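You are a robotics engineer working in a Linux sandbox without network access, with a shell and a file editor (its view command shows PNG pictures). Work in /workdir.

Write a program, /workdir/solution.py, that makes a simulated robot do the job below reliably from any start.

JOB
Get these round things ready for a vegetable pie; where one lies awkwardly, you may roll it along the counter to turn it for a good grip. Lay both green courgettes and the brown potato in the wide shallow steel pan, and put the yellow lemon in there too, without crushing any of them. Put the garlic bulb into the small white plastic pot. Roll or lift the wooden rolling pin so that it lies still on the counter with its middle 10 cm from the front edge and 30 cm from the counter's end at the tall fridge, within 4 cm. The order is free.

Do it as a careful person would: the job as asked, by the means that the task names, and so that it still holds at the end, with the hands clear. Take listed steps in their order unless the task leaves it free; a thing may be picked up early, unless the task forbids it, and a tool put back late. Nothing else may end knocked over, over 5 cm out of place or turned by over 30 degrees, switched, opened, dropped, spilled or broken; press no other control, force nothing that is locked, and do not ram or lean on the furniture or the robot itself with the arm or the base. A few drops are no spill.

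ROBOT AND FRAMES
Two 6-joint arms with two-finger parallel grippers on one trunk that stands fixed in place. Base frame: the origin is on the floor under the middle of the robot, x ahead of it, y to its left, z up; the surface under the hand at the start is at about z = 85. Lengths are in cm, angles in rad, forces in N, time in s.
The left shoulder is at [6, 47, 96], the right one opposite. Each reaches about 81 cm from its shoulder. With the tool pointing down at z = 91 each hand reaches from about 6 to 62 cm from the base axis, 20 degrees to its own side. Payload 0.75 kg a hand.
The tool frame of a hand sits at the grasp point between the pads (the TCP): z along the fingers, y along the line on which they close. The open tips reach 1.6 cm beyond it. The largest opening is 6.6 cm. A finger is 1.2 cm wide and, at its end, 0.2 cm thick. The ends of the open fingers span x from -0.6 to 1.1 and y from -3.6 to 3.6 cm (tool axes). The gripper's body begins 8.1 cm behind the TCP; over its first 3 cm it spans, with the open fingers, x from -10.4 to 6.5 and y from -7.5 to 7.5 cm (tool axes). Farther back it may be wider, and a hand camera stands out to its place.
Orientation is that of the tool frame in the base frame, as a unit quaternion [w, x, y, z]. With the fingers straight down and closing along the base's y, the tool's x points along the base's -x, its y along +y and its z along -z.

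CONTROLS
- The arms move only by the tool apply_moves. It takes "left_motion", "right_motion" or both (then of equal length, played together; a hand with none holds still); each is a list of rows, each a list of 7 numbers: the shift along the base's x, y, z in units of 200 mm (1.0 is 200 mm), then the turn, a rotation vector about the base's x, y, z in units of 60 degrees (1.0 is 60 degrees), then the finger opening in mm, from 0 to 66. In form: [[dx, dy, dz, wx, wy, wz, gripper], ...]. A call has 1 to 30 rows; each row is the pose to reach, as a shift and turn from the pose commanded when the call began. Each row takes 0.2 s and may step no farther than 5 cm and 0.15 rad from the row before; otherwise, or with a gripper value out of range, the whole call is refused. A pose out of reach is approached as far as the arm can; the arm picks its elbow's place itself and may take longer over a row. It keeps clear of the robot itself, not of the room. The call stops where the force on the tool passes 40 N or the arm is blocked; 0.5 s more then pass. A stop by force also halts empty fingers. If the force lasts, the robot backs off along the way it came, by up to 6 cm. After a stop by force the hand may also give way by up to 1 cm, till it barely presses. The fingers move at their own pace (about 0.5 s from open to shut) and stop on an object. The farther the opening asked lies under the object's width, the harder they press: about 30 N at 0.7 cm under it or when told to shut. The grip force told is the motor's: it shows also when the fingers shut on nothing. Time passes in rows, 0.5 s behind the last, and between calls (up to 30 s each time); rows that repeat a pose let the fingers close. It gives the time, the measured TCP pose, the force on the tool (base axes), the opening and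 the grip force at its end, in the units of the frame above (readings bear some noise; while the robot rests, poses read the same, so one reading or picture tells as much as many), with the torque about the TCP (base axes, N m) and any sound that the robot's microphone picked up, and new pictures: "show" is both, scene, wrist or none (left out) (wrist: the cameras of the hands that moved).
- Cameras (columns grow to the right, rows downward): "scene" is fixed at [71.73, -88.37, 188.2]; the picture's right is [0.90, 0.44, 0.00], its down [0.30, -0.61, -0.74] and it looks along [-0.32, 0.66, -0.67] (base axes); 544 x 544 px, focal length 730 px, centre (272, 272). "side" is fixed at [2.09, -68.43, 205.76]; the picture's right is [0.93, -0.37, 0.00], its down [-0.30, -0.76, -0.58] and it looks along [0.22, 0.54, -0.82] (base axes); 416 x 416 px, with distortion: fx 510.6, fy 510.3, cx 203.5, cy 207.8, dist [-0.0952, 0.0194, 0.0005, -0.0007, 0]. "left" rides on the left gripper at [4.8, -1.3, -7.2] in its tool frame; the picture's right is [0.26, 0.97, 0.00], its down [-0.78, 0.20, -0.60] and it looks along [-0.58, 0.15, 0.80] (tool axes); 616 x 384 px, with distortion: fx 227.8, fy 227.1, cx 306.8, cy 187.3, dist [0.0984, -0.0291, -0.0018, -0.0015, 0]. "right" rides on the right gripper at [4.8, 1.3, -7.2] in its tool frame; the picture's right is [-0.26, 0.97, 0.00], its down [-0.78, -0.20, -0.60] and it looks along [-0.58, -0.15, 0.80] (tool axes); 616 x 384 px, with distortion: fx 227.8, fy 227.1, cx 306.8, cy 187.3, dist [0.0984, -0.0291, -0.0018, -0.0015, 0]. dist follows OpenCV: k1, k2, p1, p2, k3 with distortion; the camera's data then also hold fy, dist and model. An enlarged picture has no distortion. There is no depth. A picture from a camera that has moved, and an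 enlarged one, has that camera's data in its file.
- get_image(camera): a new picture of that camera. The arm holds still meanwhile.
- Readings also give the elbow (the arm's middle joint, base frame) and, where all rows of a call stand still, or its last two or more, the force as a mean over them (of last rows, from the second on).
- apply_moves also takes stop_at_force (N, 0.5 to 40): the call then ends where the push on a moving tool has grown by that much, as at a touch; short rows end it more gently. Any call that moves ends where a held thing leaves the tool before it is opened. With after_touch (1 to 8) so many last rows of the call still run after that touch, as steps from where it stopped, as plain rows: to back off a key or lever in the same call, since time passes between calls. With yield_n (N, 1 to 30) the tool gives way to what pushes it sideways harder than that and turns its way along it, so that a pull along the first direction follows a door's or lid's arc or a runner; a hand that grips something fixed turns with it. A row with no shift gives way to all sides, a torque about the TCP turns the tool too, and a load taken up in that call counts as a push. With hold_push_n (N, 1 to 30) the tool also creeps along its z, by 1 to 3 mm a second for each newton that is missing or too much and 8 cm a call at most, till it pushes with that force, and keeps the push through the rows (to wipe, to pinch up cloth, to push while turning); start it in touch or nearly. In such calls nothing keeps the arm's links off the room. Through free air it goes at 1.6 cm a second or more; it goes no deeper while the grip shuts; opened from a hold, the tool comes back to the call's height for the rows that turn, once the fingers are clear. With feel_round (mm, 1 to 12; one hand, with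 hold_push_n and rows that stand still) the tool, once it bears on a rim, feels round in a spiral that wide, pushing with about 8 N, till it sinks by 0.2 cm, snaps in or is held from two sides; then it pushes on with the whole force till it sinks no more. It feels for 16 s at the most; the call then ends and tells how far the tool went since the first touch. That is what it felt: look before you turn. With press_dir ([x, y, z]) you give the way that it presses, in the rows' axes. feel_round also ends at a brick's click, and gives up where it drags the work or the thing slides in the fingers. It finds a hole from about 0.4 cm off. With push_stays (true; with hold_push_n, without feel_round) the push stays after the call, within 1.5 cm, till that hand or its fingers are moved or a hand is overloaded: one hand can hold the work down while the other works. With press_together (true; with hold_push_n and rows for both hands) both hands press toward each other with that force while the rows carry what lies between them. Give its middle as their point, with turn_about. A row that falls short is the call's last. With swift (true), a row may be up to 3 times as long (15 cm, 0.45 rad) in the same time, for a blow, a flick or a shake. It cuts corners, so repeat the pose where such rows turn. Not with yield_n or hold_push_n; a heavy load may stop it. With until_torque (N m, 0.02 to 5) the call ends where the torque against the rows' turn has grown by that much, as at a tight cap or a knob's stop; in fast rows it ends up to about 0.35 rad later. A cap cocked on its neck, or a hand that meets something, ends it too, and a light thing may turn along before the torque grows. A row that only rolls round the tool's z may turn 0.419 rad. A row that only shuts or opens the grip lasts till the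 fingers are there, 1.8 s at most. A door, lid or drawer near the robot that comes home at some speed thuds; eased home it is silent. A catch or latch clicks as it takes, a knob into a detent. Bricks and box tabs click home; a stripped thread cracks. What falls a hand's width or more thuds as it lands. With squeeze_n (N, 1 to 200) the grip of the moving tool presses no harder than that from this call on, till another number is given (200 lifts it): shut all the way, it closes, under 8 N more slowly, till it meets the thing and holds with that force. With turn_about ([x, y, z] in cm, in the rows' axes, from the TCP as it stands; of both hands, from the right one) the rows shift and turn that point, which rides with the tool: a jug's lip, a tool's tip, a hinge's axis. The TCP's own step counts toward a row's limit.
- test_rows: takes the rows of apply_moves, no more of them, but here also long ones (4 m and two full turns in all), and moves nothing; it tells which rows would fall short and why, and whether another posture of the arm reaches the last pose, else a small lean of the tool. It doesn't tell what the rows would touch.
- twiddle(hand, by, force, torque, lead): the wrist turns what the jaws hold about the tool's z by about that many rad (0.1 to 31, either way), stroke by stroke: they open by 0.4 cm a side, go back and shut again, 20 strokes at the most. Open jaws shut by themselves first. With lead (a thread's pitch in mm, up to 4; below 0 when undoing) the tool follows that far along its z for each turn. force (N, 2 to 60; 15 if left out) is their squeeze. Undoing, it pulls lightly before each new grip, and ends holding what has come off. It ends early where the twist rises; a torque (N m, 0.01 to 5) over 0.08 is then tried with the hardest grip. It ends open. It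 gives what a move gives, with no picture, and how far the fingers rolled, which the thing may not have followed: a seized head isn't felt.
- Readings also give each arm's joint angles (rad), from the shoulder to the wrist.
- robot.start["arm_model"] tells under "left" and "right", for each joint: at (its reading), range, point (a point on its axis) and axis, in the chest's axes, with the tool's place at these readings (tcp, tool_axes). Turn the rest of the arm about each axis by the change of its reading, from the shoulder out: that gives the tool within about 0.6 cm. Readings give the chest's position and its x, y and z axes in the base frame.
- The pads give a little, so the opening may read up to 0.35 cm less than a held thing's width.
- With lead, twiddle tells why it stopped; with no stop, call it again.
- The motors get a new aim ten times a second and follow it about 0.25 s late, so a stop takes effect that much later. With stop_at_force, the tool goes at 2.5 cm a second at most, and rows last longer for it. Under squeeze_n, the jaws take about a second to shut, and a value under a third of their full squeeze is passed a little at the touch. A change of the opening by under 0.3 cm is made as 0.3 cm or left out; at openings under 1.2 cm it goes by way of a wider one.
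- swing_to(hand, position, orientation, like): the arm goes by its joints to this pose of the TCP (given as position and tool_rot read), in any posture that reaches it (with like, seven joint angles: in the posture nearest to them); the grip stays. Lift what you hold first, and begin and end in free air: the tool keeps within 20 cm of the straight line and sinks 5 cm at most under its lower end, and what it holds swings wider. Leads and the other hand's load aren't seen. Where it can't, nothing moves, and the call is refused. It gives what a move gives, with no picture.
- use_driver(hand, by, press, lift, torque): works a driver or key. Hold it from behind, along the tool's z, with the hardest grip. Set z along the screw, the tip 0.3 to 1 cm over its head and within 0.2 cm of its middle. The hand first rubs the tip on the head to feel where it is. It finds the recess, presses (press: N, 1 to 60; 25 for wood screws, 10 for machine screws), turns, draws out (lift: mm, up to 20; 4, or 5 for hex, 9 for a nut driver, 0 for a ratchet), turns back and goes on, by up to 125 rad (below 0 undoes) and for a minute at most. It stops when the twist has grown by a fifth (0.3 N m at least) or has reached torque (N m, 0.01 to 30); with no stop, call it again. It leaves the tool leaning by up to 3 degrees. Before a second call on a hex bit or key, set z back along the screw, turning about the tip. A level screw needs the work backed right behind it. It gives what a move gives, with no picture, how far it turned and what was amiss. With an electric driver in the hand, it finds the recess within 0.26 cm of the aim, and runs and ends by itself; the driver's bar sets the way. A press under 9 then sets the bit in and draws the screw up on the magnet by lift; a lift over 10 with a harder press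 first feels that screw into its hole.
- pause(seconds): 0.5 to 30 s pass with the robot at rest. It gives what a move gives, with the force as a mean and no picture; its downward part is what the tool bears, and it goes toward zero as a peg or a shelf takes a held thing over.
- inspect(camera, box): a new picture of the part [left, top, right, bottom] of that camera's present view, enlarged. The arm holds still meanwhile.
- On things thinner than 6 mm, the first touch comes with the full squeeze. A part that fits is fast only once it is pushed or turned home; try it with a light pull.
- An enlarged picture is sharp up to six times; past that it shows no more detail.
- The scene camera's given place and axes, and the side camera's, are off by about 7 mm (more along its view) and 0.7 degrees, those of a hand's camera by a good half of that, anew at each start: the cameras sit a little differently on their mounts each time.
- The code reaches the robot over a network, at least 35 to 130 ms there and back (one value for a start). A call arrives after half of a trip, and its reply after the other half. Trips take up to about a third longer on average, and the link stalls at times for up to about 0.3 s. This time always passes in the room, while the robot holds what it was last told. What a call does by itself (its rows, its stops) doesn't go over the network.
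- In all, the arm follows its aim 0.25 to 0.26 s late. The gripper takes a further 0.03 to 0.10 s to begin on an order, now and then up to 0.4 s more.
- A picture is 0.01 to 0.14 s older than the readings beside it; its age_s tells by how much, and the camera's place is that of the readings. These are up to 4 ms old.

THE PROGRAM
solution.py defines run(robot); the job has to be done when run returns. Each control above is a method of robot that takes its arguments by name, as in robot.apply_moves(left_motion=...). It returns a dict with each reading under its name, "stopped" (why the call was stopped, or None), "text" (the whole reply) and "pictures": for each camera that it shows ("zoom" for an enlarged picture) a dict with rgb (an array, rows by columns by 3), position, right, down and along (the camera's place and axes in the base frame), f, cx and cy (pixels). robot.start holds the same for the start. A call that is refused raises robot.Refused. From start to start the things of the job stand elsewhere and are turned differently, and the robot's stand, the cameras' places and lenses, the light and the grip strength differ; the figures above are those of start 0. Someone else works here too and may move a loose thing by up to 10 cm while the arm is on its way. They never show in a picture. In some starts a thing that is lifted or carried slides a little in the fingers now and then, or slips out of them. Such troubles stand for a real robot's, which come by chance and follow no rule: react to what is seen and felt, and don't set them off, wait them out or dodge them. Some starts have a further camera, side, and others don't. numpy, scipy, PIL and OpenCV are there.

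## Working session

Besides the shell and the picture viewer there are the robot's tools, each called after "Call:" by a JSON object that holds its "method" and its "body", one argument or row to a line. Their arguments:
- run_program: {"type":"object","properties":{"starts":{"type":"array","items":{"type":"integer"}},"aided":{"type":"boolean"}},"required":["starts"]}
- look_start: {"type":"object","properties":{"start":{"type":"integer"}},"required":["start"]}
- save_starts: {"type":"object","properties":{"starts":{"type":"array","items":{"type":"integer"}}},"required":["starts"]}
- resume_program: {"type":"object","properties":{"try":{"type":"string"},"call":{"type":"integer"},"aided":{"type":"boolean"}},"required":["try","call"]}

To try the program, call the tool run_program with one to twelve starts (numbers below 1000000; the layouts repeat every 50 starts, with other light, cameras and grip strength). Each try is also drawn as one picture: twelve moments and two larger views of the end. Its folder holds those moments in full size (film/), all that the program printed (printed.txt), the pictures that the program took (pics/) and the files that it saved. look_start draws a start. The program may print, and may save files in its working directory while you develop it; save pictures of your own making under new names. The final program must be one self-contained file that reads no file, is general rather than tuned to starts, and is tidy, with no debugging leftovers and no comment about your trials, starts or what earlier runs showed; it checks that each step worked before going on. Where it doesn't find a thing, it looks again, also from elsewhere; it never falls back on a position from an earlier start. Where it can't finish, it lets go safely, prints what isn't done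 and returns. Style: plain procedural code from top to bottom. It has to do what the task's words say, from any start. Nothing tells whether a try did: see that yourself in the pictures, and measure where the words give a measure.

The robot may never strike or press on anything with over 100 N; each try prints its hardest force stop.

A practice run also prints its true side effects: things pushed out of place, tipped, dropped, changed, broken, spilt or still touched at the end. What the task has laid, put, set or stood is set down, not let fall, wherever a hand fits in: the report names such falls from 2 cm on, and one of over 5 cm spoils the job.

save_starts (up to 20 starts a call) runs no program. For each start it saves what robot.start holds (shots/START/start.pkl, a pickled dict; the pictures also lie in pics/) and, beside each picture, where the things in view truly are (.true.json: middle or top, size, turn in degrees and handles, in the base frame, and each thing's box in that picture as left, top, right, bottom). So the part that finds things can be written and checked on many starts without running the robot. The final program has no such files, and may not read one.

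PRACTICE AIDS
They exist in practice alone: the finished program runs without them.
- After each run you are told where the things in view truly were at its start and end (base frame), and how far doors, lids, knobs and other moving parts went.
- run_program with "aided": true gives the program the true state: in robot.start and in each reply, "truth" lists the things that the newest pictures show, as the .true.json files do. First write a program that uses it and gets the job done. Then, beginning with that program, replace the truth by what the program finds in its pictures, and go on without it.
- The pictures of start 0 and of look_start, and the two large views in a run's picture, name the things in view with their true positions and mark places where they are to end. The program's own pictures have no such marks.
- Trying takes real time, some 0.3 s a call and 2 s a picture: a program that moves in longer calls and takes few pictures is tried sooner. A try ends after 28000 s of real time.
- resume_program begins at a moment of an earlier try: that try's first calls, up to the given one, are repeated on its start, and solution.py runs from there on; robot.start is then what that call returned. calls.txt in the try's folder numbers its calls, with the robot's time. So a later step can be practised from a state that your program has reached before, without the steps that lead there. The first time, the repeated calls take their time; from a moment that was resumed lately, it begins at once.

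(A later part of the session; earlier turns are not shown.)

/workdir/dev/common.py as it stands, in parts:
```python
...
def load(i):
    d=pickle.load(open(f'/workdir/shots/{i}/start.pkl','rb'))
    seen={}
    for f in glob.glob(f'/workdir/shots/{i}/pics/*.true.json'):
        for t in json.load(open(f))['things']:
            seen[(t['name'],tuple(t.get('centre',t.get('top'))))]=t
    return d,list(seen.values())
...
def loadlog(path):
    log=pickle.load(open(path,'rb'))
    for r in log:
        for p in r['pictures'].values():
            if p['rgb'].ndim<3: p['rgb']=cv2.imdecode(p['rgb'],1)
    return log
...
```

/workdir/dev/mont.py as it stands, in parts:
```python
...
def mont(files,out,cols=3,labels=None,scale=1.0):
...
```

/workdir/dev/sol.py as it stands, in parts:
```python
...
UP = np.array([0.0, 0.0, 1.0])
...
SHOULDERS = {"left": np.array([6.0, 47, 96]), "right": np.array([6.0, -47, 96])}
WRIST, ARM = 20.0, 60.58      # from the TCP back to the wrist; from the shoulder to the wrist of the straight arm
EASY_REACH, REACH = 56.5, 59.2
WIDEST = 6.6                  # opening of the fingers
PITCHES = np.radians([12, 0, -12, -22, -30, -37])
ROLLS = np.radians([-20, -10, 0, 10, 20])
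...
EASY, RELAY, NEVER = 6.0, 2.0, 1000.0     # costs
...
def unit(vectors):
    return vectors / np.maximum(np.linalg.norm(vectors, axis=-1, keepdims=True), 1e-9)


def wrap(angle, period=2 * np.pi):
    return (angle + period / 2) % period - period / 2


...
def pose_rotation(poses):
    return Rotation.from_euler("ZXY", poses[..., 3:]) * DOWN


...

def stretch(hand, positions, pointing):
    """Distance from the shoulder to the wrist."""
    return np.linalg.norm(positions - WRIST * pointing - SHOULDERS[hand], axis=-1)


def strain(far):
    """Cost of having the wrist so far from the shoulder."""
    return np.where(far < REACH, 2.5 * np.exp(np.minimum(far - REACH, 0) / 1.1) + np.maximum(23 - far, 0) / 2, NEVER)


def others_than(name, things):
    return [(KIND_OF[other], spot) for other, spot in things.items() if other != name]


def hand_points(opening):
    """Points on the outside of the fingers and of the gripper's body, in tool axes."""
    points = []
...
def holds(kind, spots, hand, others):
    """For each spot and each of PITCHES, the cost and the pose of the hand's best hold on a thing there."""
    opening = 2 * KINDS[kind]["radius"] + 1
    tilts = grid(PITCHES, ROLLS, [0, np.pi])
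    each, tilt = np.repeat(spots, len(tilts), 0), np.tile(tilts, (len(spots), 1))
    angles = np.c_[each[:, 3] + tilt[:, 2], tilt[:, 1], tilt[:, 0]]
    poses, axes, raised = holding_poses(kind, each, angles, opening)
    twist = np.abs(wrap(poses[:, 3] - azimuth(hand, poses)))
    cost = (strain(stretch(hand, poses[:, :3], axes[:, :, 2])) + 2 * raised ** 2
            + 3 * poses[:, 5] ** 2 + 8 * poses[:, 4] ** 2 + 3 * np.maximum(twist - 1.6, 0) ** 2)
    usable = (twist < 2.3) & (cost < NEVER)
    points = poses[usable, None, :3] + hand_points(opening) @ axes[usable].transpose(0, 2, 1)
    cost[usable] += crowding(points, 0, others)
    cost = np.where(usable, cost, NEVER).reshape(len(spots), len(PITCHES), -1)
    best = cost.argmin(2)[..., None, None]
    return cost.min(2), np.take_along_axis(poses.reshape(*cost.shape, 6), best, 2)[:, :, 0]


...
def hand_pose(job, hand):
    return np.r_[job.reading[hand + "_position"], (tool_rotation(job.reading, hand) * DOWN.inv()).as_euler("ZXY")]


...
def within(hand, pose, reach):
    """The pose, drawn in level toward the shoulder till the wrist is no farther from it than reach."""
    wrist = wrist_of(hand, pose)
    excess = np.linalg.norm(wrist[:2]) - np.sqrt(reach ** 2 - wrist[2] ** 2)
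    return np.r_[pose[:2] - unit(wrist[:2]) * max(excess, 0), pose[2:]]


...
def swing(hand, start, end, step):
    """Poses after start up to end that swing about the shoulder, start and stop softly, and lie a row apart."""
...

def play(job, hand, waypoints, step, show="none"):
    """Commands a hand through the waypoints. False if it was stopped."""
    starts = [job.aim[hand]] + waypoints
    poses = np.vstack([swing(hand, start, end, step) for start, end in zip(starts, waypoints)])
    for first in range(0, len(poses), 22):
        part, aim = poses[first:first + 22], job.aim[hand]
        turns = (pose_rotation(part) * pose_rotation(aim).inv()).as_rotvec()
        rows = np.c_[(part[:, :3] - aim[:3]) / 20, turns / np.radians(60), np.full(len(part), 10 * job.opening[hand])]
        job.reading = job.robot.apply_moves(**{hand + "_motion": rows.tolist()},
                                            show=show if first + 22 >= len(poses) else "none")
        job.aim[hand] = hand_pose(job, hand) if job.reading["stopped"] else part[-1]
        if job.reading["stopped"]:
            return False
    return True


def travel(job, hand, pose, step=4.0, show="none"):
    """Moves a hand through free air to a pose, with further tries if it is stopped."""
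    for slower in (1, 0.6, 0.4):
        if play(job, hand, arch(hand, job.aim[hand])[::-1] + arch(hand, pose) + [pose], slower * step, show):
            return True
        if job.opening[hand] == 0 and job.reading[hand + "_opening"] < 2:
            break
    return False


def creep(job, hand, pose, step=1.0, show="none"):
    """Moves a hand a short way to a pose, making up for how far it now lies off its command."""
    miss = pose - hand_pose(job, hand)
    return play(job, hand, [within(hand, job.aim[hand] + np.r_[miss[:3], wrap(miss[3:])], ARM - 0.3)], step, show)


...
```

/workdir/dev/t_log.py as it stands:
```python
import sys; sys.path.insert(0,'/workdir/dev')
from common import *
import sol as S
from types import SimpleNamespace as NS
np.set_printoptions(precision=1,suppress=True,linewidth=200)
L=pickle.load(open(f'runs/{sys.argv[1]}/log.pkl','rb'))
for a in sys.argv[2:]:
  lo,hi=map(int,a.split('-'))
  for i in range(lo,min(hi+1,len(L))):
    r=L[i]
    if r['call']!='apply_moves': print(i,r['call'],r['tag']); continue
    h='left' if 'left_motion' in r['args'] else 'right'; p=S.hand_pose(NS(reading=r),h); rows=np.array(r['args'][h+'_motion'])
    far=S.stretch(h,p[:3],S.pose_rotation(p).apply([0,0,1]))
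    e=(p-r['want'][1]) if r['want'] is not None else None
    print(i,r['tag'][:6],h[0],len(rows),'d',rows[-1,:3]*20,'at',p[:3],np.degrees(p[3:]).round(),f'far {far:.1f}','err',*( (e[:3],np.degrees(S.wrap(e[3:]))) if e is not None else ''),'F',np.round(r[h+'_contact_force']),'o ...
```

```bash
cd /workdir; python3 - <<'E'
import pickle
L=pickle.load(open('runs/009_start13/log.pkl','rb'))
for i in (26,27,28,29,30,31,32,67,68):
    r=L[i]; print('-----',i,r['call'],r['tag']); print(r['text'][:900])
E
python3 dev/t_log.py 009_start13 22-34
```

```text
----- 26 apply_moves search
time: 49.5
left_position: [29.71, 38.14, 108.45]
left_tool_rot: [-0.149, 0.179, 0.972, 0.02]
left_contact_force: [-11.8, 3.8, -9.5]
left_torque: [-0.07, -0.29, -0.03]
left_opening: 0.0
left_finger_force: 15.0
left_joint angles: [0.349, -0.155, 0.0, 1.693, 0.01, 1.906, -0.012]
left_elbow: [7.2, 46.6, 126.62]
right_position: [7.07, -25.78, 112.22]
right_tool_rot: [-0.007, -0.707, 0.708, 0.004]
right_contact_force: [0.8, 9.7, 6.4]
right_torque: [0.38, 0.0, 0.02]
right_opening: 6.57
right_finger_force: 0.1
right_joint angles: [1.506, -0.457, 0.0, 1.805, 0.016, 1.799, -0.059]
right_elbow: [5.5, -54.9, 125.5]
left joints allow a turn about the tool's z of: [2.967, -2.967]
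chest position: [-0.0, -0.01, 96.03]
chest axes: [[1.0, 0.0, 0.0], [0.0, 1.0, 0.0], [0.0, 0.0, 1.0]]
----- 27 apply_moves search
time: 52.2
left_position: [35.63, 20.45, 111.02]
left_tool_rot: [-0.153, 0.353, 0.922, 0.049]
left_contact_force: [-8.5, 9.4, -11.7]
left_torque: [-0.14, -0.33, 0.04]
left_opening: 0.0
left_finger_force: 15.9
left_joint angles: [0.723, 0.41, 0.0, 0.862, 0.019, 2.192, -0.002]
left_elbow: [19.11, 35.52, 121.09]
left hand out of reach, approached as far as the arm can: row 10 (row 10: joint 5 at its end (1 is at the shoulder); short by 4.1 cm and 0.0 rad)
right_position: [7.06, -25.82, 112.19]
right_tool_rot: [-0.007, -0.706, 0.708, 0.004]
right_contact_force: [1.0, 8.7, 5.3]
right_torque: [0.31, 0.01, 0.04]
right_opening: 6.57
right_finger_force: 0.0
right_joint angles: [1.506, -0.457, 0.0, 1.806, 0.016, 1.799, -0.059]
right_elbow: [5.5, -54.9, 125.5]
left joints allow a turn about the tool's z of: [2.967, -2.967]
chest position: [-0.0, -0.01, 96.03]
chest axes: [[1.0, 0.0, 0.0], [0.0, 1.0
----- 28 apply_moves search
time: 53.5
left_position: [35.47, 20.52, 111.21]
left_tool_rot: [-0.151, 0.353, 0.922, 0.049]
left_contact_force: [20.4, -16.5, 13.9]
left_torque: [0.12, 0.25, -0.02]
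left_opening: 6.6
left_finger_force: 0.1
left_joint angles: [0.724, 0.403, 0.0, 0.866, 0.017, 2.192, 0.0]
left_elbow: [18.89, 35.59, 121.29]
left hand out of reach, approached as far as the arm can: row 1 (row 1: joint 5 at its end (1 is at the shoulder); short by 0.8 cm and 0.0 rad)
right_position: [7.06, -25.82, 112.18]
right_tool_rot: [-0.007, -0.706, 0.708, 0.004]
right_contact_force: [2.1, 7.1, 4.7]
right_torque: [0.24, 0.01, 0.03]
right_opening: 6.57
right_finger_force: 0.1
right_joint angles: [1.506, -0.459, 0.0, 1.806, 0.016, 1.799, -0.059]
right_elbow: [5.5, -54.9, 125.5]
left joints allow a turn about the tool's z of: [2.967, -2.967]
chest position: [-0.0, -0.01, 96.03]
chest axes: [[1.0, 0.0, 0.0], [0.0, 1.0, 0.0
----- 29 apply_moves search
time: 56.4
left_position: [35.44, 20.54, 111.22]
left_tool_rot: [-0.15, 0.354, 0.922, 0.05]
left_contact_force: [17.8, -14.1, 10.5]
left_torque: [0.05, 0.23, -0.04]
left_opening: 6.6
left_finger_force: 0.1
left_joint angles: [0.724, 0.401, 0.0, 0.869, 0.017, 2.19, 0.0]
left_elbow: [18.89, 35.59, 121.29]
right_position: [29.64, -38.09, 108.25]
right_tool_rot: [-0.148, -0.178, 0.973, -0.021]
right_contact_force: [-12.8, -4.2, -10.3]
right_torque: [0.08, -0.46, -0.03]
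right_opening: 0.0
right_finger_force: 16.6
right_joint angles: [0.353, -0.157, 0.0, 1.702, 0.01, 1.899, -0.007]
right_elbow: [7.1, -46.61, 126.61]
right joints allow a turn about the tool's z of: [2.967, -2.967]
chest position: [-0.0, -0.01, 96.03]
chest axes: [[1.0, 0.0, 0.0], [0.0, 1.0, 0.0], [0.0, 0.0, 1.0]]
----- 30 apply_moves search
time: 59.0
left_position: [35.42, 20.55, 111.24]
left_tool_rot: [-0.15, 0.354, 0.922, 0.05]
left_contact_force: [14.3, -12.1, 7.9]
left_torque: [0.05, 0.19, -0.04]
left_opening: 6.6
left_finger_force: 0.1
left_joint angles: [0.726, 0.4, 0.0, 0.869, 0.016, 2.19, 0.0]
left_elbow: [18.79, 35.59, 121.32]
right_position: [35.6, -20.35, 111.01]
right_tool_rot: [-0.149, -0.352, 0.923, -0.05]
right_contact_force: [-12.0, -10.9, -13.3]
right_torque: [0.26, -0.38, -0.02]
right_opening: 0.0
right_finger_force: 16.9
right_joint angles: [0.726, 0.408, 0.0, 0.864, 0.016, 2.187, 0.003]
right_elbow: [19.0, -35.5, 121.22]
right hand out of reach, approached as far as the arm can: row 10 (row 10: joint 5 at its end (1 is at the shoulder); short by 4.0 cm and 0.0 rad)
right joints allow a turn about the tool's z of: [2.967, -2.967]
chest position: [-0.0, -0.01, 96.03]
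chest axes: [[1.0, 0.0, 0.0], [0.0, 1.
----- 31 apply_moves search
time: 60.4
left_position: [35.42, 20.54, 111.25]
left_tool_rot: [-0.15, 0.354, 0.922, 0.05]
left_contact_force: [11.4, -9.8, 5.2]
left_torque: [0.03, 0.12, -0.04]
left_opening: 6.6
left_finger_force: 0.1
left_joint angles: [0.726, 0.4, 0.0, 0.871, 0.016, 2.19, 0.0]
left_elbow: [18.79, 35.59, 121.32]
right_position: [35.57, -20.4, 111.09]
right_tool_rot: [-0.149, -0.352, 0.923, -0.05]
right_contact_force: [17.6, 14.5, 8.8]
right_torque: [0.19, -0.27, 0.01]
right_opening: 6.57
right_finger_force: 0.1
right_joint angles: [0.726, 0.407, 0.0, 0.864, 0.016, 2.189, 0.003]
right_elbow: [18.91, -35.49, 121.19]
right hand out of reach, approached as far as the arm can: row 1 (row 1: joint 5 at its end (1 is at the shoulder); short by 0.8 cm and 0.0 rad)
right joints allow a turn about the tool's z of: [2.967, -2.967]
chest position: [-0.0, -0.01, 96.03]
chest axes: [[1.0, 0.0, 0.0], [0.0, 1.0, 0.0
----- 32 get_image survey
taken
----- 67 apply_moves park
time: 133.7
left_position: [35.2, 20.72, 111.91]
left_tool_rot: [-0.144, 0.354, 0.923, 0.047]
left_contact_force: [0.6, -1.1, -0.1]
left_torque: [0.0, -0.05, 0.04]
left_opening: 6.6
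left_finger_force: 0.1
left_joint angles: [0.726, 0.386, 0.0, 0.866, 0.017, 2.194, 0.0]
left_elbow: [18.6, 35.88, 121.6]
right_position: [28.37, 4.31, 95.3]
right_tool_rot: [0.39, -0.459, 0.749, 0.277]
right_contact_force: [2.4, -3.7, -7.6]
right_torque: [0.46, -0.03, 0.08]
right_opening: 6.34
right_finger_force: 0.1
right_joint angles: [1.157, 0.293, 0.0, 1.873, 2.717, 0.021, -2.658]
right_elbow: [11.8, -33.9, 122.99]
right hand out of reach, approached as far as the arm can: row 8 (row 8: the arm can't take that pose from this posture; short by 1.2 cm and 0.0 rad)
right joints allow a turn about the tool's z of: [5.934, -1.92]
chest position: [-0.0, -0.01, 96.03]
chest axes: [[1.0, 0.0, 0.0], [0.0, 1.0, 0.0
----- 68 apply_moves park
time: 135.0
left_position: [35.2, 20.72, 111.91]
left_tool_rot: [-0.144, 0.354, 0.923, 0.047]
left_contact_force: [1.6, -0.9, 0.0]
left_torque: [-0.02, -0.05, 0.02]
left_opening: 6.6
left_finger_force: 0.0
left_joint angles: [0.726, 0.386, 0.0, 0.866, 0.017, 2.194, 0.0]
left_elbow: [18.6, 35.88, 121.6]
right_position: [28.36, 4.31, 95.88]
right_tool_rot: [0.393, -0.46, 0.746, 0.279]
right_contact_force: [3.8, 4.3, -7.2]
right_torque: [0.37, 0.03, 0.15]
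right_opening: 6.6
right_finger_force: 0.1
right_joint angles: [1.155, 0.283, 0.0, 1.873, 2.585, 0.021, -2.527]
right_elbow: [11.71, -34.09, 123.1]
right hand out of reach, approached as far as the arm can: row 1 (row 1: the arm can't take that pose from this posture; short by 0.9 cm and 0.0 rad)
right joints allow a turn about the tool's z of: [5.934, -2.443]
chest position: [-0.0, -0.01, 96.03]
chest axes: [[1.0, 0.0, 0.0], [0.0, 1.0, 0.
22 cal r 3 d [0. 0. 0.] at [35.8 -8.2 99.9] [129.   2.  -0.] far 54.9 err F [-12. -15.  -6.] op 0.0 15.6  
23 inspect cal
24 cal r 3 d [0. 0. 0.] at [35.9 -8.3 99.9] [129.   2.  -0.] far 54.9 err F [-2. -2. -0.] op 6.57 0.0  
25 cal r 13 d [-29. -18.  12.] at [  7.1 -25.7 112.3] [90.  1.  0.] far 42.1 err [0.1 0.3 0.3] [-0.1  0.9  0.1] F [ 3. 10.  8.] op 6.57 0.1  
26 search l 11 d [23. 12. -4.] at [ 29.7  38.1 108.5] [-21.  -1.  17.] far 44.4 err [-0.3  0.1  0.5] [-0.2 -0.8  0.1] F [-12.   4. -10.] op 0.0 15.0  
27 search l 14 d [  8. -20.   0.] at [ 35.6  20.4 111. ] [-42.  -1.  18.] far 57.3 err [-2.4  2.4  3. ] [ 0.4 -1.   1.3] F [ -8.   9. -12.] op 0.0 15.9  
28 search l 18 d [-31.   8.   4.] at [ 35.5  20.5 111.2] [-42.  -1.  18.] far 57.2 err [28.5 -5.5 -0.8] [48.2 -0.9 18.2] F [ 20. -16.  14.] op 6.6 0.1  
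29 search r 11 d [ 23. -12.  -4.] at [ 29.6 -38.1 108.2] [21.  1. 17.] far 44.2 err [-0.4 -0.1  0.2] [ 0.1  0.7 -0. ] F [-13.  -4. -10.] op 0.0 16.6  
30 search r 14 d [ 8. 20.  0.] at [ 35.6 -20.4 111. ] [42.  1. 18.] far 57.2 err [-2.4 -2.4  3. ] [-0.5  0.7  0.9] F [-12. -11. -13.] op 0.0 16.9  
31 search r 18 d [-31.  -8.   4.] at [ 35.6 -20.4 111.1] [42.  1. 18.] far 57.2 err [28.6  5.6 -0.9] [-48.4   0.7  18.1] F [18. 14.  9.] op 6.57 0.1  
32 get_image survey
33 inspect survey
34 inspect survey
```

```bash
cd /workdir; python3 - <<'E'
import pickle,numpy as np,glob
L=pickle.load(open('runs/009_start13/log.pkl','rb'))
import pprint
pprint.pprint(L[0]['arm_model']['left'],width=200)
print(L[0].keys())
print(L[27].keys())
for f in sorted(glob.glob('runs/00[89]*/log.pkl')):
    L=pickle.load(open(f,'rb'))
    import re
    out=[(i,r['tag'][:5],re.search(r'out of reach.*',r['text']).group(0)[48:130]) for i,r in enumerate(L) if 'out of reach' in r.get('text','')]
    print(f,len(out))
    for o in out[:7]: print('   ',o)
E
```

```text
{'at': [1.0479, 0.24871, 0.0, 1.10567, 0.00227, 1.80135, 1.04685],
 'axis': [[0.0, 0.0, -1.0], [0.8663, 0.4994, 0.0], [0.0, 0.0, 0.0], [0.8663, 0.4994, 0.0], [-0.4878, 0.8462, -0.2146], [0.8666, 0.499, -0.0022], [0.009, -0.0113, 0.9999]],
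 'point': [[6.0, 47.0, -4.8], [6.0, 47.0, 0.0], [6.0, 47.0, 0.0], [12.57, 35.6, 27.61], [22.33, 18.68, 31.9], [27.21, 10.22, 34.05], [27.11, 10.33, 23.58]],
 'range': [[-3.05433, 3.05433], [-1.81514, 1.22173], [0.0, 0.0], [0.03491, 3.10669], [-3.05433, 3.05433], [-1.8326, 2.19911], [-3.05433, 3.05433]],
 'slides': [False, False, False, False, False, False, False],
 'tcp': [27.03, 10.44, 14.08],
 'tool_axes': [[-1.0, 0.0007, 0.0082], [0.0008, 0.9999, 0.0113], [-0.0082, 0.0113, -0.9999]]}
dict_keys(['stopped', 'text', 'time', 'left_position', 'left_tool_rot', 'left_contact_force', 'left_torque', 'left_opening', 'left_finger_force', 'left_joint angles', 'left_elbow', 'right_position', 'right_tool_rot', 'right_contact_force', 'right_torque', 'right_opening', 'right_finger_force', 'right_joint angles', 'right_elbow', 'chest position', 'chest axes', 'truth', 'pictures', 'arm_model', 'tag', 'call', 'args', 'want', 'cal'])
dict_keys(['stopped', 'text', 'time', 'left_position', 'left_tool_rot', 'left_contact_force', 'left_torque', 'left_opening', 'left_finger_force', 'left_joint angles', 'left_elbow', 'left hand out of reach, approached as far as the arm can', 'right_position', 'right_tool_rot', 'right_contact_force', 'right_torque', 'right_opening', 'right_finger_force', 'right_joint angles', 'right_elbow', "left joints allow a turn about the tool's z of", 'chest position', 'chest axes', 'truth', 'pictures', 'tag', 'call', 'args', 'want'])
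runs/008_start0/log.pkl 6
    (1, '', 'row 5 (row 5: joint 5 at its end (1 is at the shoulder); short by 1.1 cm and 0.0 r')
    (48, 'lemon', 'row 13 (row 13: the arm is stretched; short by 2.1 cm and 0.017 rad)')
    (58, 'park', 'row 4 (row 4: the arm is stretched; short by 1.0 cm and 0.0 rad)')
    (97, 'first', 'row 4 (row 4: the arm is stretched; short by 1.3 cm and 0.035 rad)')
    (104, 'first', 'row 2 (row 2: joint 5 at its end (1 is at the shoulder); short by 1.8 cm and 0.0 r')
    (115, 'park', 'row 9 (row 9: joint 5 at its end (1 is at the shoulder); short by 1.2 cm and 0.052')
runs/008_start1/log.pkl 0
runs/008_start2/log.pkl 0
runs/008_start9/log.pkl 0
runs/009_start10/log.pkl 8
    (27, 'searc', 'row 10 (row 10: joint 5 at its end (1 is at the shoulder); short by 3.9 cm and 0.0')
    (28, 'searc', 'row 1 (row 1: joint 5 at its end (1 is at the shoulder); short by 0.8 cm and 0.0 r')
    (30, 'searc', 'row 10 (row 10: joint 5 at its end (1 is at the shoulder); short by 3.8 cm and 0.0')
    (31, 'searc', 'row 1 (row 1: joint 5 at its end (1 is at the shoulder); short by 0.8 cm and 0.0 r')
    (36, 'garli', 'row 2 (row 2: joint 5 at its end (1 is at the shoulder); short by 0.9 cm and 0.035')
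    (139, 'lemon', 'row 3 (row 3: joint 5 at its end (1 is at the shoulder); short by 1.2 cm and 0.07 ')
    (146, 'lemon', 'row 15 (row 15: the arm is stretched; short by 1.6 cm and 0.122 rad)')
runs/009_start13/log.pkl 63
    (27, 'searc', 'row 10 (row 10: joint 5 at its end (1 is at the shoulder); short by 4.1 cm and 0.0')
    (28, 'searc', 'row 1 (row 1: joint 5 at its end (1 is at the shoulder); short by 0.8 cm and 0.0 r')
    (30, 'searc', 'row 10 (row 10: joint 5 at its end (1 is at the shoulder); short by 4.0 cm and 0.0')
    (31, 'searc', 'row 1 (row 1: joint 5 at its end (1 is at the shoulder); short by 0.8 cm and 0.0 r')
    (36, 'lemon', 'row 2 (row 2: joint 5 at its end (1 is at the shoulder); short by 1.0 cm and 0.0 r')
    (43, 'lemon', 'row 10 (row 10: joint 5 at its end (1 is at the shoulder); short by 2.1 cm and 0.0')
    (44, 'lemon', 'row 4 (row 4: joint 5 at its end (1 is at the shoulder); short by 2.5 cm and 0.07 ')
runs/009_start15/log.pkl 20
    (27, 'searc', 'row 10 (row 10: joint 5 at its end (1 is at the shoulder); short by 3.5 cm and 0.0')
    (28, 'searc', 'row 1 (row 1: joint 5 at its end (1 is at the shoulder); short by 0.8 cm and 0.0 r')
    (30, 'searc', 'row 10 (row 10: joint 5 at its end (1 is at the shoulder); short by 4.0 cm and 0.0')
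    (31, 'searc', 'row 1 (row 1: joint 5 at its end (1 is at the shoulder); short by 0.8 cm and 0.0 r')
    (36, 'garli', 'row 2 (row 2: joint 5 at its end (1 is at the shoulder); short by 1.0 cm and 0.052')
    (43, 'garli', 'row 10 (row 10: joint 5 at its end (1 is at the shoulder); short by 1.4 cm and 0.1')
    (52, 'park', 'row 15 (row 15: joint 5 at its end (1 is at the shoulder); short by 2.2 cm and 0.0')
runs/009_start16/log.pkl 22
    (27, 'searc', 'row 10 (row 10: joint 5 at its end (1 is at the shoulder); short by 3.8 cm and 0.0')
    (28, 'searc', 'row 1 (row 1: joint 5 at its end (1 is at the shoulder); short by 0.8 cm and 0.0 r')
    (30, 'searc', 'row 10 (row 10: joint 5 at its end (1 is at the shoulder); short by 4.0 cm and 0.0')
    (31, 'searc', 'row 1 (row 1: joint 5 at its end (1 is at the shoulder); short by 0.8 cm and 0.0 r')
    (36, 'garli', 'row 2 (row 2: joint 5 at its end (1 is at the shoulder); short by 0.9 cm and 0.052')
    (43, 'garli', 'row 7 (row 7: joint 5 at its end (1 is at the shoulder); short by 0.5 cm and 0.017')
    (52, 'park', 'row 22 (row 22: joint 5 at its end (1 is at the shoulder); short by 0.9 cm and 0.0')
runs/009_start19/log.pkl 45
    (27, 'searc', 'row 10 (row 10: joint 5 at its end (1 is at the shoulder); short by 4.1 cm and 0.0')
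    (28, 'searc', 'row 1 (row 1: joint 5 at its end (1 is at the shoulder); short by 0.8 cm and 0.0 r')
    (30, 'searc', 'row 10 (row 10: joint 5 at its end (1 is at the shoulder); short by 3.8 cm and 0.0')
    (31, 'searc', 'row 1 (row 1: joint 5 at its end (1 is at the shoulder); short by 0.8 cm and 0.0 r')
    (36, 'garli', 'row 3 (row 3: joint 5 at its end (1 is at the shoulder); short by 1.1 cm and 0.07 ')
    (43, 'garli', 'row 10 (row 10: joint 5 at its end (1 is at the shoulder); short by 0.9 cm and 0.1')
    (52, 'park', 'row 17 (row 17: joint 5 at its end (1 is at the shoulder); short by 1.5 cm and 0.0')
runs/009_start3/log.pkl 28
    (27, 'searc', 'row 10 (row 10: joint 5 at its end (1 is at the shoulder); short by 3.6 cm and 0.0')
    (28, 'searc', 'row 1 (row 1: joint 5 at its end (1 is at the shoulder); short by 0.8 cm and 0.0 r')
    (30, 'searc', 'row 10 (row 10: joint 5 at its end (1 is at the shoulder); short by 3.6 cm and 0.0')
    (31, 'searc', 'row 1 (row 1: joint 5 at its end (1 is at the shoulder); short by 0.8 cm and 0.0 r')
    (36, 'garli', 'row 2 (row 2: joint 5 at its end (1 is at the shoulder); short by 1.0 cm and 0.017')
    (43, 'garli', 'row 11 (row 11: joint 5 at its end (1 is at the shoulder); short by 1.0 cm and 0.0')
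    (53, 'park', 'row 3 (row 3: joint 5 at its end (1 is at the shoulder); short by 2.2 cm and 0.0 r')
runs/009_start4/log.pkl 12
    (27, 'searc', 'row 10 (row 10: joint 5 at its end (1 is at the shoulder); short by 3.6 cm and 0.0')
    (28, 'searc', 'row 1 (row 1: joint 5 at its end (1 is at the shoulder); short by 0.8 cm and 0.0 r')
    (30, 'searc', 'row 10 (row 10: joint 5 at its end (1 is at the shoulder); short by 3.4 cm and 0.0')
    (31, 'searc', 'row 1 (row 1: joint 5 at its end (1 is at the shoulder); short by 0.8 cm and 0.0 r')
    (36, 'potat', 'row 3 (row 3: joint 5 at its end (1 is at the shoulder); short by 1.8 cm and 0.14 ')
    (141, 'lemon', 'row 3 (row 3: joint 5 at its end (1 is at the shoulder); short by 3.0 cm and 0.017')
    (142, 'lemon', 'row 3 (row 3: joint 5 at its end (1 is at the shoulder); short by 1.1 cm and 0.0 r')
runs/009_start7/log.pkl 28
    (27, 'searc', 'row 10 (row 10: joint 5 at its end (1 is at the shoulder); short by 3.6 cm and 0.0')
    (28, 'searc', 'row 1 (row 1: joint 5 at its end (1 is at the shoulder); short by 0.8 cm and 0.0 r')
    (30, 'searc', 'row 10 (row 10: joint 5 at its end (1 is at the shoulder); short by 3.5 cm and 0.0')
    (31, 'searc', 'row 1 (row 1: joint 5 at its end (1 is at the shoulder); short by 0.8 cm and 0.0 r')
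    (36, 'garli', 'row 2 (row 2: joint 5 at its end (1 is at the shoulder); short by 1.6 cm and 0.052')
    (45, 'garli', 'row 2 (row 2: joint 5 at its end (1 is at the shoulder); short by 1.0 cm and 0.017')
    (55, 'park', 'row 5 (row 5: joint 5 at its end (1 is at the shoulder); short by 2.1 cm and 0.0 r')
```

```bash
cd /workdir; ls runs/009_start10 runs/009_start10/* | head -40; cat dev/t_find.py; cat dev/t_col.py; cat dev/t_show.py
```

```text
runs/009_start10/calls.txt
runs/009_start10/film.png
runs/009_start10/log.pkl
runs/009_start10/printed.txt
runs/009_start10/solution.py

runs/009_start10:
calls.txt
film
film.png
log.pkl
pics
printed.txt
solution.py

runs/009_start10/film:
00_0s.png
01_28s.png
02_59s.png
03_86s.png
04_106s.png
05_122s.png
06_177s.png
07_199s.png
08_251s.png
09_295s.png
10_387s.png
11_413s.png

runs/009_start10/pics:
000_left.json
000_left.png
000_right.json
000_right.png
000_scene.json
000_scene.png
000_side.json
000_side.png
005_left.json
005_left.png
import sys,time; sys.path.insert(0,'/workdir/dev')
from common import *
import sol as S
cal=pickle.load(open('dev/cal.pkl','rb'))
N={'pan':'wide steel pan','pot':'deli pot','potato':'unpeeled potato'}
def err(kind,spot,T):
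    if spot is None: return 'NONE'
    t=min([t for t in T if t['name']==N.get(kind,kind)],key=lambda t:np.hypot(*(spot[:2]-t['centre'][:2])))
    e=spot[:2]-t['centre'][:2]; return f"{e[0]:+.1f},{e[1]:+.1f}"+(f",{S.wrap(np.degrees(spot[3])-t['yaw'],180):+.0f}" if kind not in('pot','garlic') else '')
if __name__=='__main__':
  for i in map(int,sys.argv[1:]):
    L=loadlog(f'runs/003_start{i}/log.pkl'); T=tagged(L,'scene')[0]['truth']; t0=time.time()
    V=[S.make_view(S.adjusted(list(tagged(L,t)[0]['pictures'].values())[0],*cal[i][0])) for t in('scene','zl','zm','zr')]
    c=S.find_corner(V[0]); s=f"{i} corner {(c[:2]-corner(T)).round(1)} {np.degrees(c[3]):.1f}"
    box=(c[0],c[0]+58,-60,c[1]); sc,pan=S.find(V[:1],'pan',(c[0]+12,c[0]+58,-45,c[1]-12)); s+=f" pan {sc:.2f} {err('pan',pan,T)}"
    known=[]; tt=[time.time()-t0]
    for k in('rolling pin','courgette','courgette','lemon','potato','pot','garlic'):
        t0=time.time(); sc,sp=S.find(V[:1] if k in('rolling pin','courgette') else V,k,box,pan,known); tt.append(time.time()-t0)
        if sp is not None: known.append((k,sp))
        s2=S.find(V,k,box,pan,known)[0] if k in('potato','pot','garlic','lemon') else 0
        s+=f" |{k[:4]} {sc:.2f}/{s2:.2f} {err(k,sp,T)}"
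    print(s)
  print(np.round(tt,1))
import sys,time; sys.path.insert(0,'/workdir/dev')
from common import *
import sol as S
from t_find import cal
def handview(r,h,m):
    p=S.adjusted(r['pictures'][h],S.tool_rotation(r,h).apply(m)); return S.make_view(p,S.painted(p,S.finger_shape(r,h,8,.15)))
if __name__=='__main__':
  st={}
  for i in range(1,11):
    L=loadlog(f'runs/003_start{i}/log.pkl'); T=[t for t in tagged(L,'scene')[0]['truth'] if 'centre' in t and t['name']!='burger bun']; c=corner(L[0]['truth'])
    T+=[dict(name='bun',centre=[c[0]+48.7,c[1]-14.4,87.1]),dict(name='floor',centre=[c[0]-3,c[1]+2,87])]
    for r in L:
        if r['tag'][:3] not in('sce','zl','zm','zr','hig','low','sur','pot'): continue
        for cam,p in r['pictures'].items():
            v=handview(r,cam,cal[i][1][cam]) if cam in S.HANDS else S.make_view(S.adjusted(p,*cal[i][0]))
            for t in T:
                if t['name'] not in('bun','unpeeled potato','garlic','lemon','courgette','rolling pin'): continue
                if cam in S.HANDS and np.hypot(*(np.array(t['centre'])-r[cam+'_position'])[:2])>(22 if r['tag'][:3] in('sur','pot') else 4): continue
                P=np.array(t['centre'])+S.grid(*[np.linspace(-1,1,5)]*3)
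                if S.visible(v,P,None).min()<1: continue
                lab=S.sample(v['lab'],S.project(v,P)); hsv=cv2.cvtColor(cv2.cvtColor(np.median(lab,0)[None,None].astype(np.float32),cv2.COLOR_Lab2RGB),cv2.COLOR_RGB2HSV)[0,0]
                st.setdefault((t['name'],cam in S.HANDS),[]).append([(hsv[0]+90)%360-90,hsv[1],hsv[2],hsv[2]/v['grey'],lab[:,0].std()])
  for k,v in sorted(st.items()):
    q=np.percentile(v,[0,10,50,90,100],axis=0); print(k,len(v),'H',q[:,0].round(),'S',q[:,1].round(2),'V',q[[0,2,4],2].round(2),'V/g',q[:,3].round(2),'sd',q[[0,2,4],4].round(1))
  L=loadlog('runs/003_start7/log.pkl'); ims=[]
  for r in [tagged(L,'survey')[0],tagged(L,'survey')[1],tagged(L,'low gar')[0],tagged(L,'high roll')[0]]:
    v=handview(r,r['hand'],cal[7][1][r['hand']]); im=v['rgb'][...,::-1].copy(); im[cv2.morphologyEx(v['free'],cv2.MORPH_GRADIENT,np.ones((2,2)))>0]=(0,255,255); ims.append(im)
  mont(ims,'dev/a.jpg',2,None,.8)
import sys,time; sys.path.insert(0,'/workdir/dev')
from common import *
import sol as S
from t_find import cal,err
def crop(v,kind,spot,size=150,margin=1.9):
    u=S.project(v,spot[:3]); w=max(S.KINDS[kind]['half']*(margin if S.KINDS[kind]['half']<5 else 1.3),5)*v['f']/np.linalg.norm(spot[:3]-v['position']); k=size/2/w
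    im=cv2.warpAffine(v['rgb'][...,::-1],np.array([[k,0,size/2-k*(u[0]-.5)],[0,k,size/2-k*(u[1]-.5)]]),(size,size),flags=cv2.INTER_CUBIC)
    for q in S.project(v,S.outline(kind,spot,v['position'],30)[0]): cv2.circle(im,tuple(np.round((q-u)*k+size/2).astype(int)),1,(255,255,0),-1)
    return im
if __name__=='__main__':
  kind=sys.argv[1]; ims=[];lab=[]
  for i in range(1,11):
    L=loadlog(f'runs/003_start{i}/log.pkl'); T=tagged(L,'scene')[0]['truth']; c=corner(T)
    V=[S.make_view(S.adjusted(list(tagged(L,t)[0]['pictures'].values())[0],*cal[i][0])) for t in('scene','zl','zm','zr')]
    t=[t for t in T if t['name']=='wide steel pan'][0]; pan=np.r_[t['centre'][:2],91.5,np.radians(t['yaw'])]
    box=(c[0],c[0]+58,-60,c[1]); R=[]
    for v in V:
        m=S.colour_mask(v,kind)
        R+=[(*S.fit_outline(v,kind,m,sp,pan if kind!='pan' else None),v) for sp in S.likely_spots(v,kind,m,box,pan if kind!='pan' else None,10)]
    R.sort(key=lambda r:-r[0]); K=[]
    for r in R:
        if all(np.linalg.norm(r[1][:2]-k[1][:2])>2.5 for k in K): K.append(r)
    for sc,sp,v in K[:5]:
        e=np.hypot(*map(float,err(kind,sp,T).split(',')[:2])); ims.append(crop(v,kind,sp,130)); lab.append(f"{i} {sc:.2f}"+(' OK' if e<2.5 else ''))
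  mont(ims,'dev/a.jpg' if len(sys.argv)<3 else sys.argv[2],10,lab)
```

```bash
cd /workdir
python3 - <<'E'
import re
p='dev/p_0_head.py'; s=open(p).read()
s=s.replace('''EASY_REACH, REACH = 56.5, 59.2
''','''EASY_REACH, REACH = 56.5, 59.2
WRIST_BEND = 2.13             # a little short of the joint's end
''')
open(p,'w').write(s)
p='dev/p_3_plan.py'; s=open(p).read()
old=s[s.index('def stretch('):s.index('def others_than')]
new='''def stretch(hand, positions, pointing):
    """Distance from the shoulder to the wrist, and the wrist's bend."""
    wrist = positions - WRIST * pointing - SHOULDERS[hand]
    far = np.linalg.norm(wrist, axis=-1)
    slope = (np.arcsin(wrist[..., 2] / far) - np.arccos(np.minimum(far / ARM, 1)))[..., None]
    forearm = np.cos(slope) * unit(wrist * [1, 1, 0]) + np.sin(slope) * UP
    return far, np.arccos(np.clip((forearm * pointing).sum(-1), -1, 1))


def strain(far, bend):
    """Cost of having the wrist so far from the shoulder and so bent."""
    cost = 2.5 * np.exp(np.minimum(far - REACH, 0) / 1.1) + np.maximum(23 - far, 0) / 2 + 10 * np.maximum(0.6 - bend, 0)
    return np.where((far < REACH) & (bend < WRIST_BEND), cost, NEVER)


'''
s=s.replace(old,new).replace('strain(stretch(','strain(*stretch(')
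open(p,'w').write(s)
p='dev/p_4_move.py'; s=open(p).read()
s=s.replace('''np.sqrt(reach ** 2 - wrist[2] ** 2)
    return np.r_[pose[:2] - unit(wrist[:2]) * max(excess, 0), pose[2:]]
''','''np.sqrt(max(reach ** 2 - wrist[2] ** 2, 0))
    return np.r_[pose[:2] - unit(wrist[:2]) * max(excess, 0), pose[2:]]


def reachable(hand, pose):
    """The pose, drawn in toward the shoulder till the arm can take it."""
    for reach in np.arange(ARM - 0.2, 45, -0.1):
        nearer = within(hand, pose, reach)
        if stretch(hand, nearer[:3], pose_rotation(nearer).apply(UP))[1] < WRIST_BEND:
            break
    return nearer
''')
old=s[s.index('def play('):s.index('def travel(')]
new='''def play(job, hand, waypoints, step, show="none"):
    """Commands a hand through the waypoints. False if it was stopped or did not get there."""
    waypoints = [reachable(hand, pose) for pose in waypoints]
    poses = np.array([reachable(hand, pose) for start, end in zip([job.aim[hand]] + waypoints, waypoints)
                      for pose in swing(hand, start, end, step)])
    for first in range(0, len(poses), 22):
        part, aim = poses[first:first + 22], job.aim[hand]
        turns = (pose_rotation(part) * pose_rotation(aim).inv()).as_rotvec()
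        rows = np.c_[(part[:, :3] - aim[:3]) / 20, turns / np.radians(60), np.full(len(part), 10 * job.opening[hand])]
        job.reading = job.robot.apply_moves(**{hand + "_motion": rows.tolist()},
                                            show=show if first + 22 >= len(poses) else "none")
        reached = hand_pose(job, hand)
        if job.reading["stopped"] or "out of reach" in job.reading["text"]:
            job.aim[hand] = reached
            return False
        job.aim[hand] = part[-1]
    return True


'''
s=s.replace(old,new)
s=s.replace('''    return play(job, hand, [within(hand, job.aim[hand] + np.r_[miss[:3], wrap(miss[3:])], ARM - 0.3)], step, show)''','''    return play(job, hand, [job.aim[hand] + np.r_[miss[:3], wrap(miss[3:])]], step, show)''')
open(p,'w').write(s)
p='dev/t_log.py'; s=open(p).read()
s=s.replace("S.pose_rotation(p).apply([0,0,1]))","S.pose_rotation(p).apply([0,0,1]))[0]").replace("'STOP' if r['stopped'] else ''","'STOP' if r['stopped'] else 'SHORT' if 'out of reach' in r['text'] else ''")
open(p,'w').write(s)
E
dev/build.sh dev/tail_truth.py; python3 - <<'E'
import sys; sys.path.insert(0,'/workdir/dev')
from common import *
import sol as S
from types import SimpleNamespace as NS
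L=pickle.load(open('runs/009_start10/log.pkl','rb'))
for r in L[::12]:
    if 'left_position' in r:
        for h in S.HANDS:
            p=S.hand_pose(NS(reading=r),h); print(np.round(S.stretch(h,p[:3],S.pose_rotation(p).apply([0,0,1])),3), r[h+'_joint angles'][5],end=' | ')
        print()
E
```

```text
[49.983  1.732] 1.726 | [49.779  1.724] 1.716 | 
[42.035  1.814] 1.803 | [54.545  1.579] 1.578 | 
[57.701  2.198] 2.192 | [57.322  2.196] 2.19 | 
[53.69  1.4 ] 1.396 | [57.288  2.197] 2.192 | 
[27.277  0.808] 0.789 | [57.302  2.199] 2.192 | 
[57.848  1.194] 1.192 | [57.302  2.199] 2.192 | 
[51.945  1.306] 1.302 | [57.302  2.199] 2.192 | 
[44.448  1.143] 1.133 | [57.302  2.199] 2.192 | 
[45.492  1.146] 1.138 | [57.302  2.199] 2.192 | 
[59.408  1.008] 1.009 | [57.302  2.199] 2.192 | 
[41.978  1.805] 1.794 | [30.224  0.21 ] 0.194 | 
[41.968  1.804] 1.796 | [58.853  1.028] 1.025 | 
[41.968  1.804] 1.796 | [57.429  1.184] 1.185 | 
[41.976  1.805] 1.796 | [49.471  1.282] 1.272 | 
[55.607  0.694] 0.689 | [42.474  1.821] 1.812 | 
[57.702  0.908] 0.906 | [42.442  1.821] 1.812 | 
```

```bash
cd /workdir; cat dev/mont.py; python3 - <<'E'
import sys; sys.path.insert(0,'/workdir/dev')
from common import *
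ims=[]
for s in (3,16):
    L=loadlog(f'runs/009_start{s}/log.pkl')
    i=[i for i,r in enumerate(L) if r.get('look')=='survey'][2]
    ims+=[list(r['pictures'].values())[0]['rgb'][...,::-1] for r in L[i:i+4]]
    print([x.shape for x in ims])
ims=[cv2.resize(x,(480,480)) for x in ims]
mont(ims,'dev/a.jpg',4)
E
```

```text
import sys,numpy as np,cv2
def mont(files,out,cols=3,labels=None,scale=1.0):
    ims=[cv2.imread(f) if isinstance(f,str) else f for f in files]
    ims=[cv2.resize(i,None,fx=scale,fy=scale,interpolation=cv2.INTER_AREA) if scale!=1 else i for i in ims]
    h=max(i.shape[0] for i in ims); w=max(i.shape[1] for i in ims)
    rows=(len(ims)+cols-1)//cols
    M=np.zeros((rows*h,cols*w,3),np.uint8)
    for k,i in enumerate(ims):
        r,c=divmod(k,cols); M[r*h:r*h+i.shape[0],c*w:c*w+i.shape[1]]=i
        if labels: cv2.putText(M,str(labels[k]),(c*w+4,r*h+16),0,0.55,(0,255,255),2)
    cv2.imwrite(out,M)
if __name__=='__main__':
    mont(sys.argv[4:],sys.argv[1],int(sys.argv[2]),[s[-24:-4] for s in sys.argv[4:]],float(sys.argv[3]))
[(544, 544, 3), (544, 544, 3), (544, 544, 3), (544, 544, 3)]
[(544, 544, 3), (544, 544, 3), (544, 544, 3), (544, 544, 3), (544, 544, 3), (544, 544, 3), (544, 544, 3), (544, 544, 3)]
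```

View /workdir/dev/a.jpg

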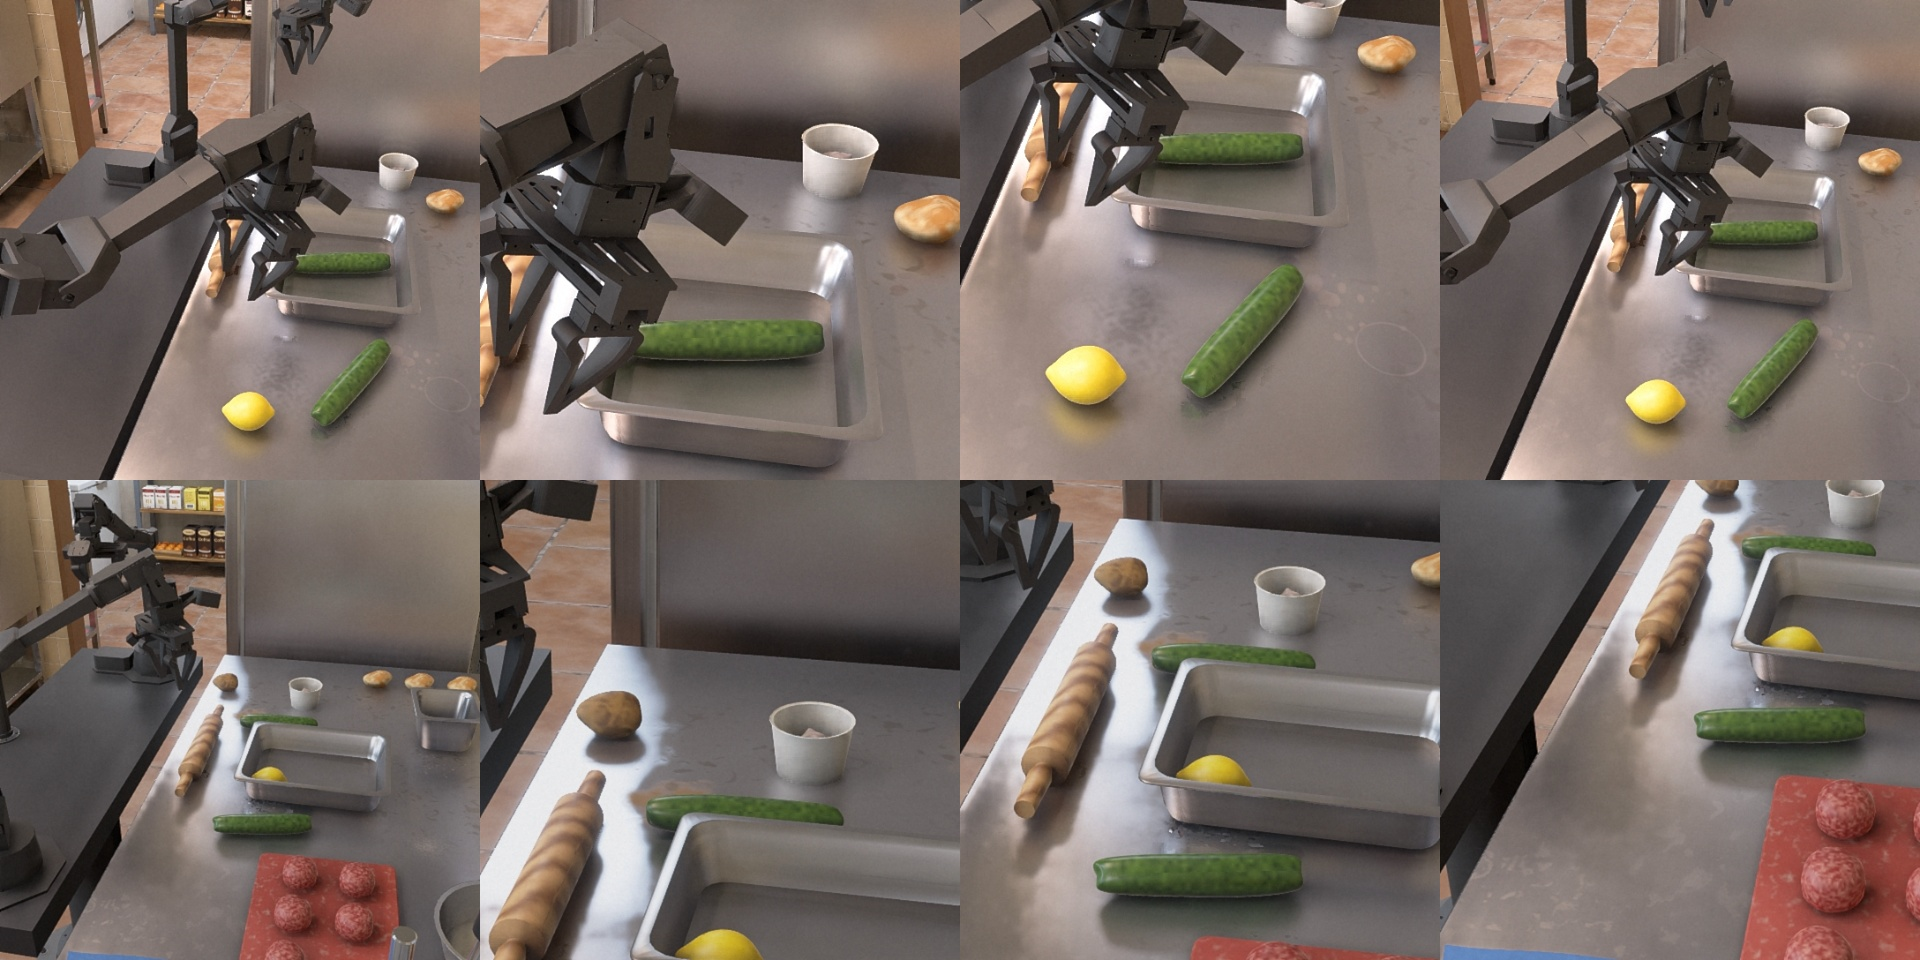

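```bash
cd /workdir; python3 - <<'E'
import sys; sys.path.insert(0,'/workdir/dev')
from common import *
L=loadlog('runs/009_start10/log.pkl')
ims=[];lab=[]
for i,r in enumerate(L):
    for h in ('left','right'):
        if h in r['pictures'] and i>25: ims.append(r['pictures'][h]['rgb'][...,::-1]); lab.append(f"{i} {r['tag'][:8]} {r.get('look','')}")
print(len(ims))
mont(ims[:24],'dev/a.jpg',4,lab,0.72)
E
```

```text
34
```

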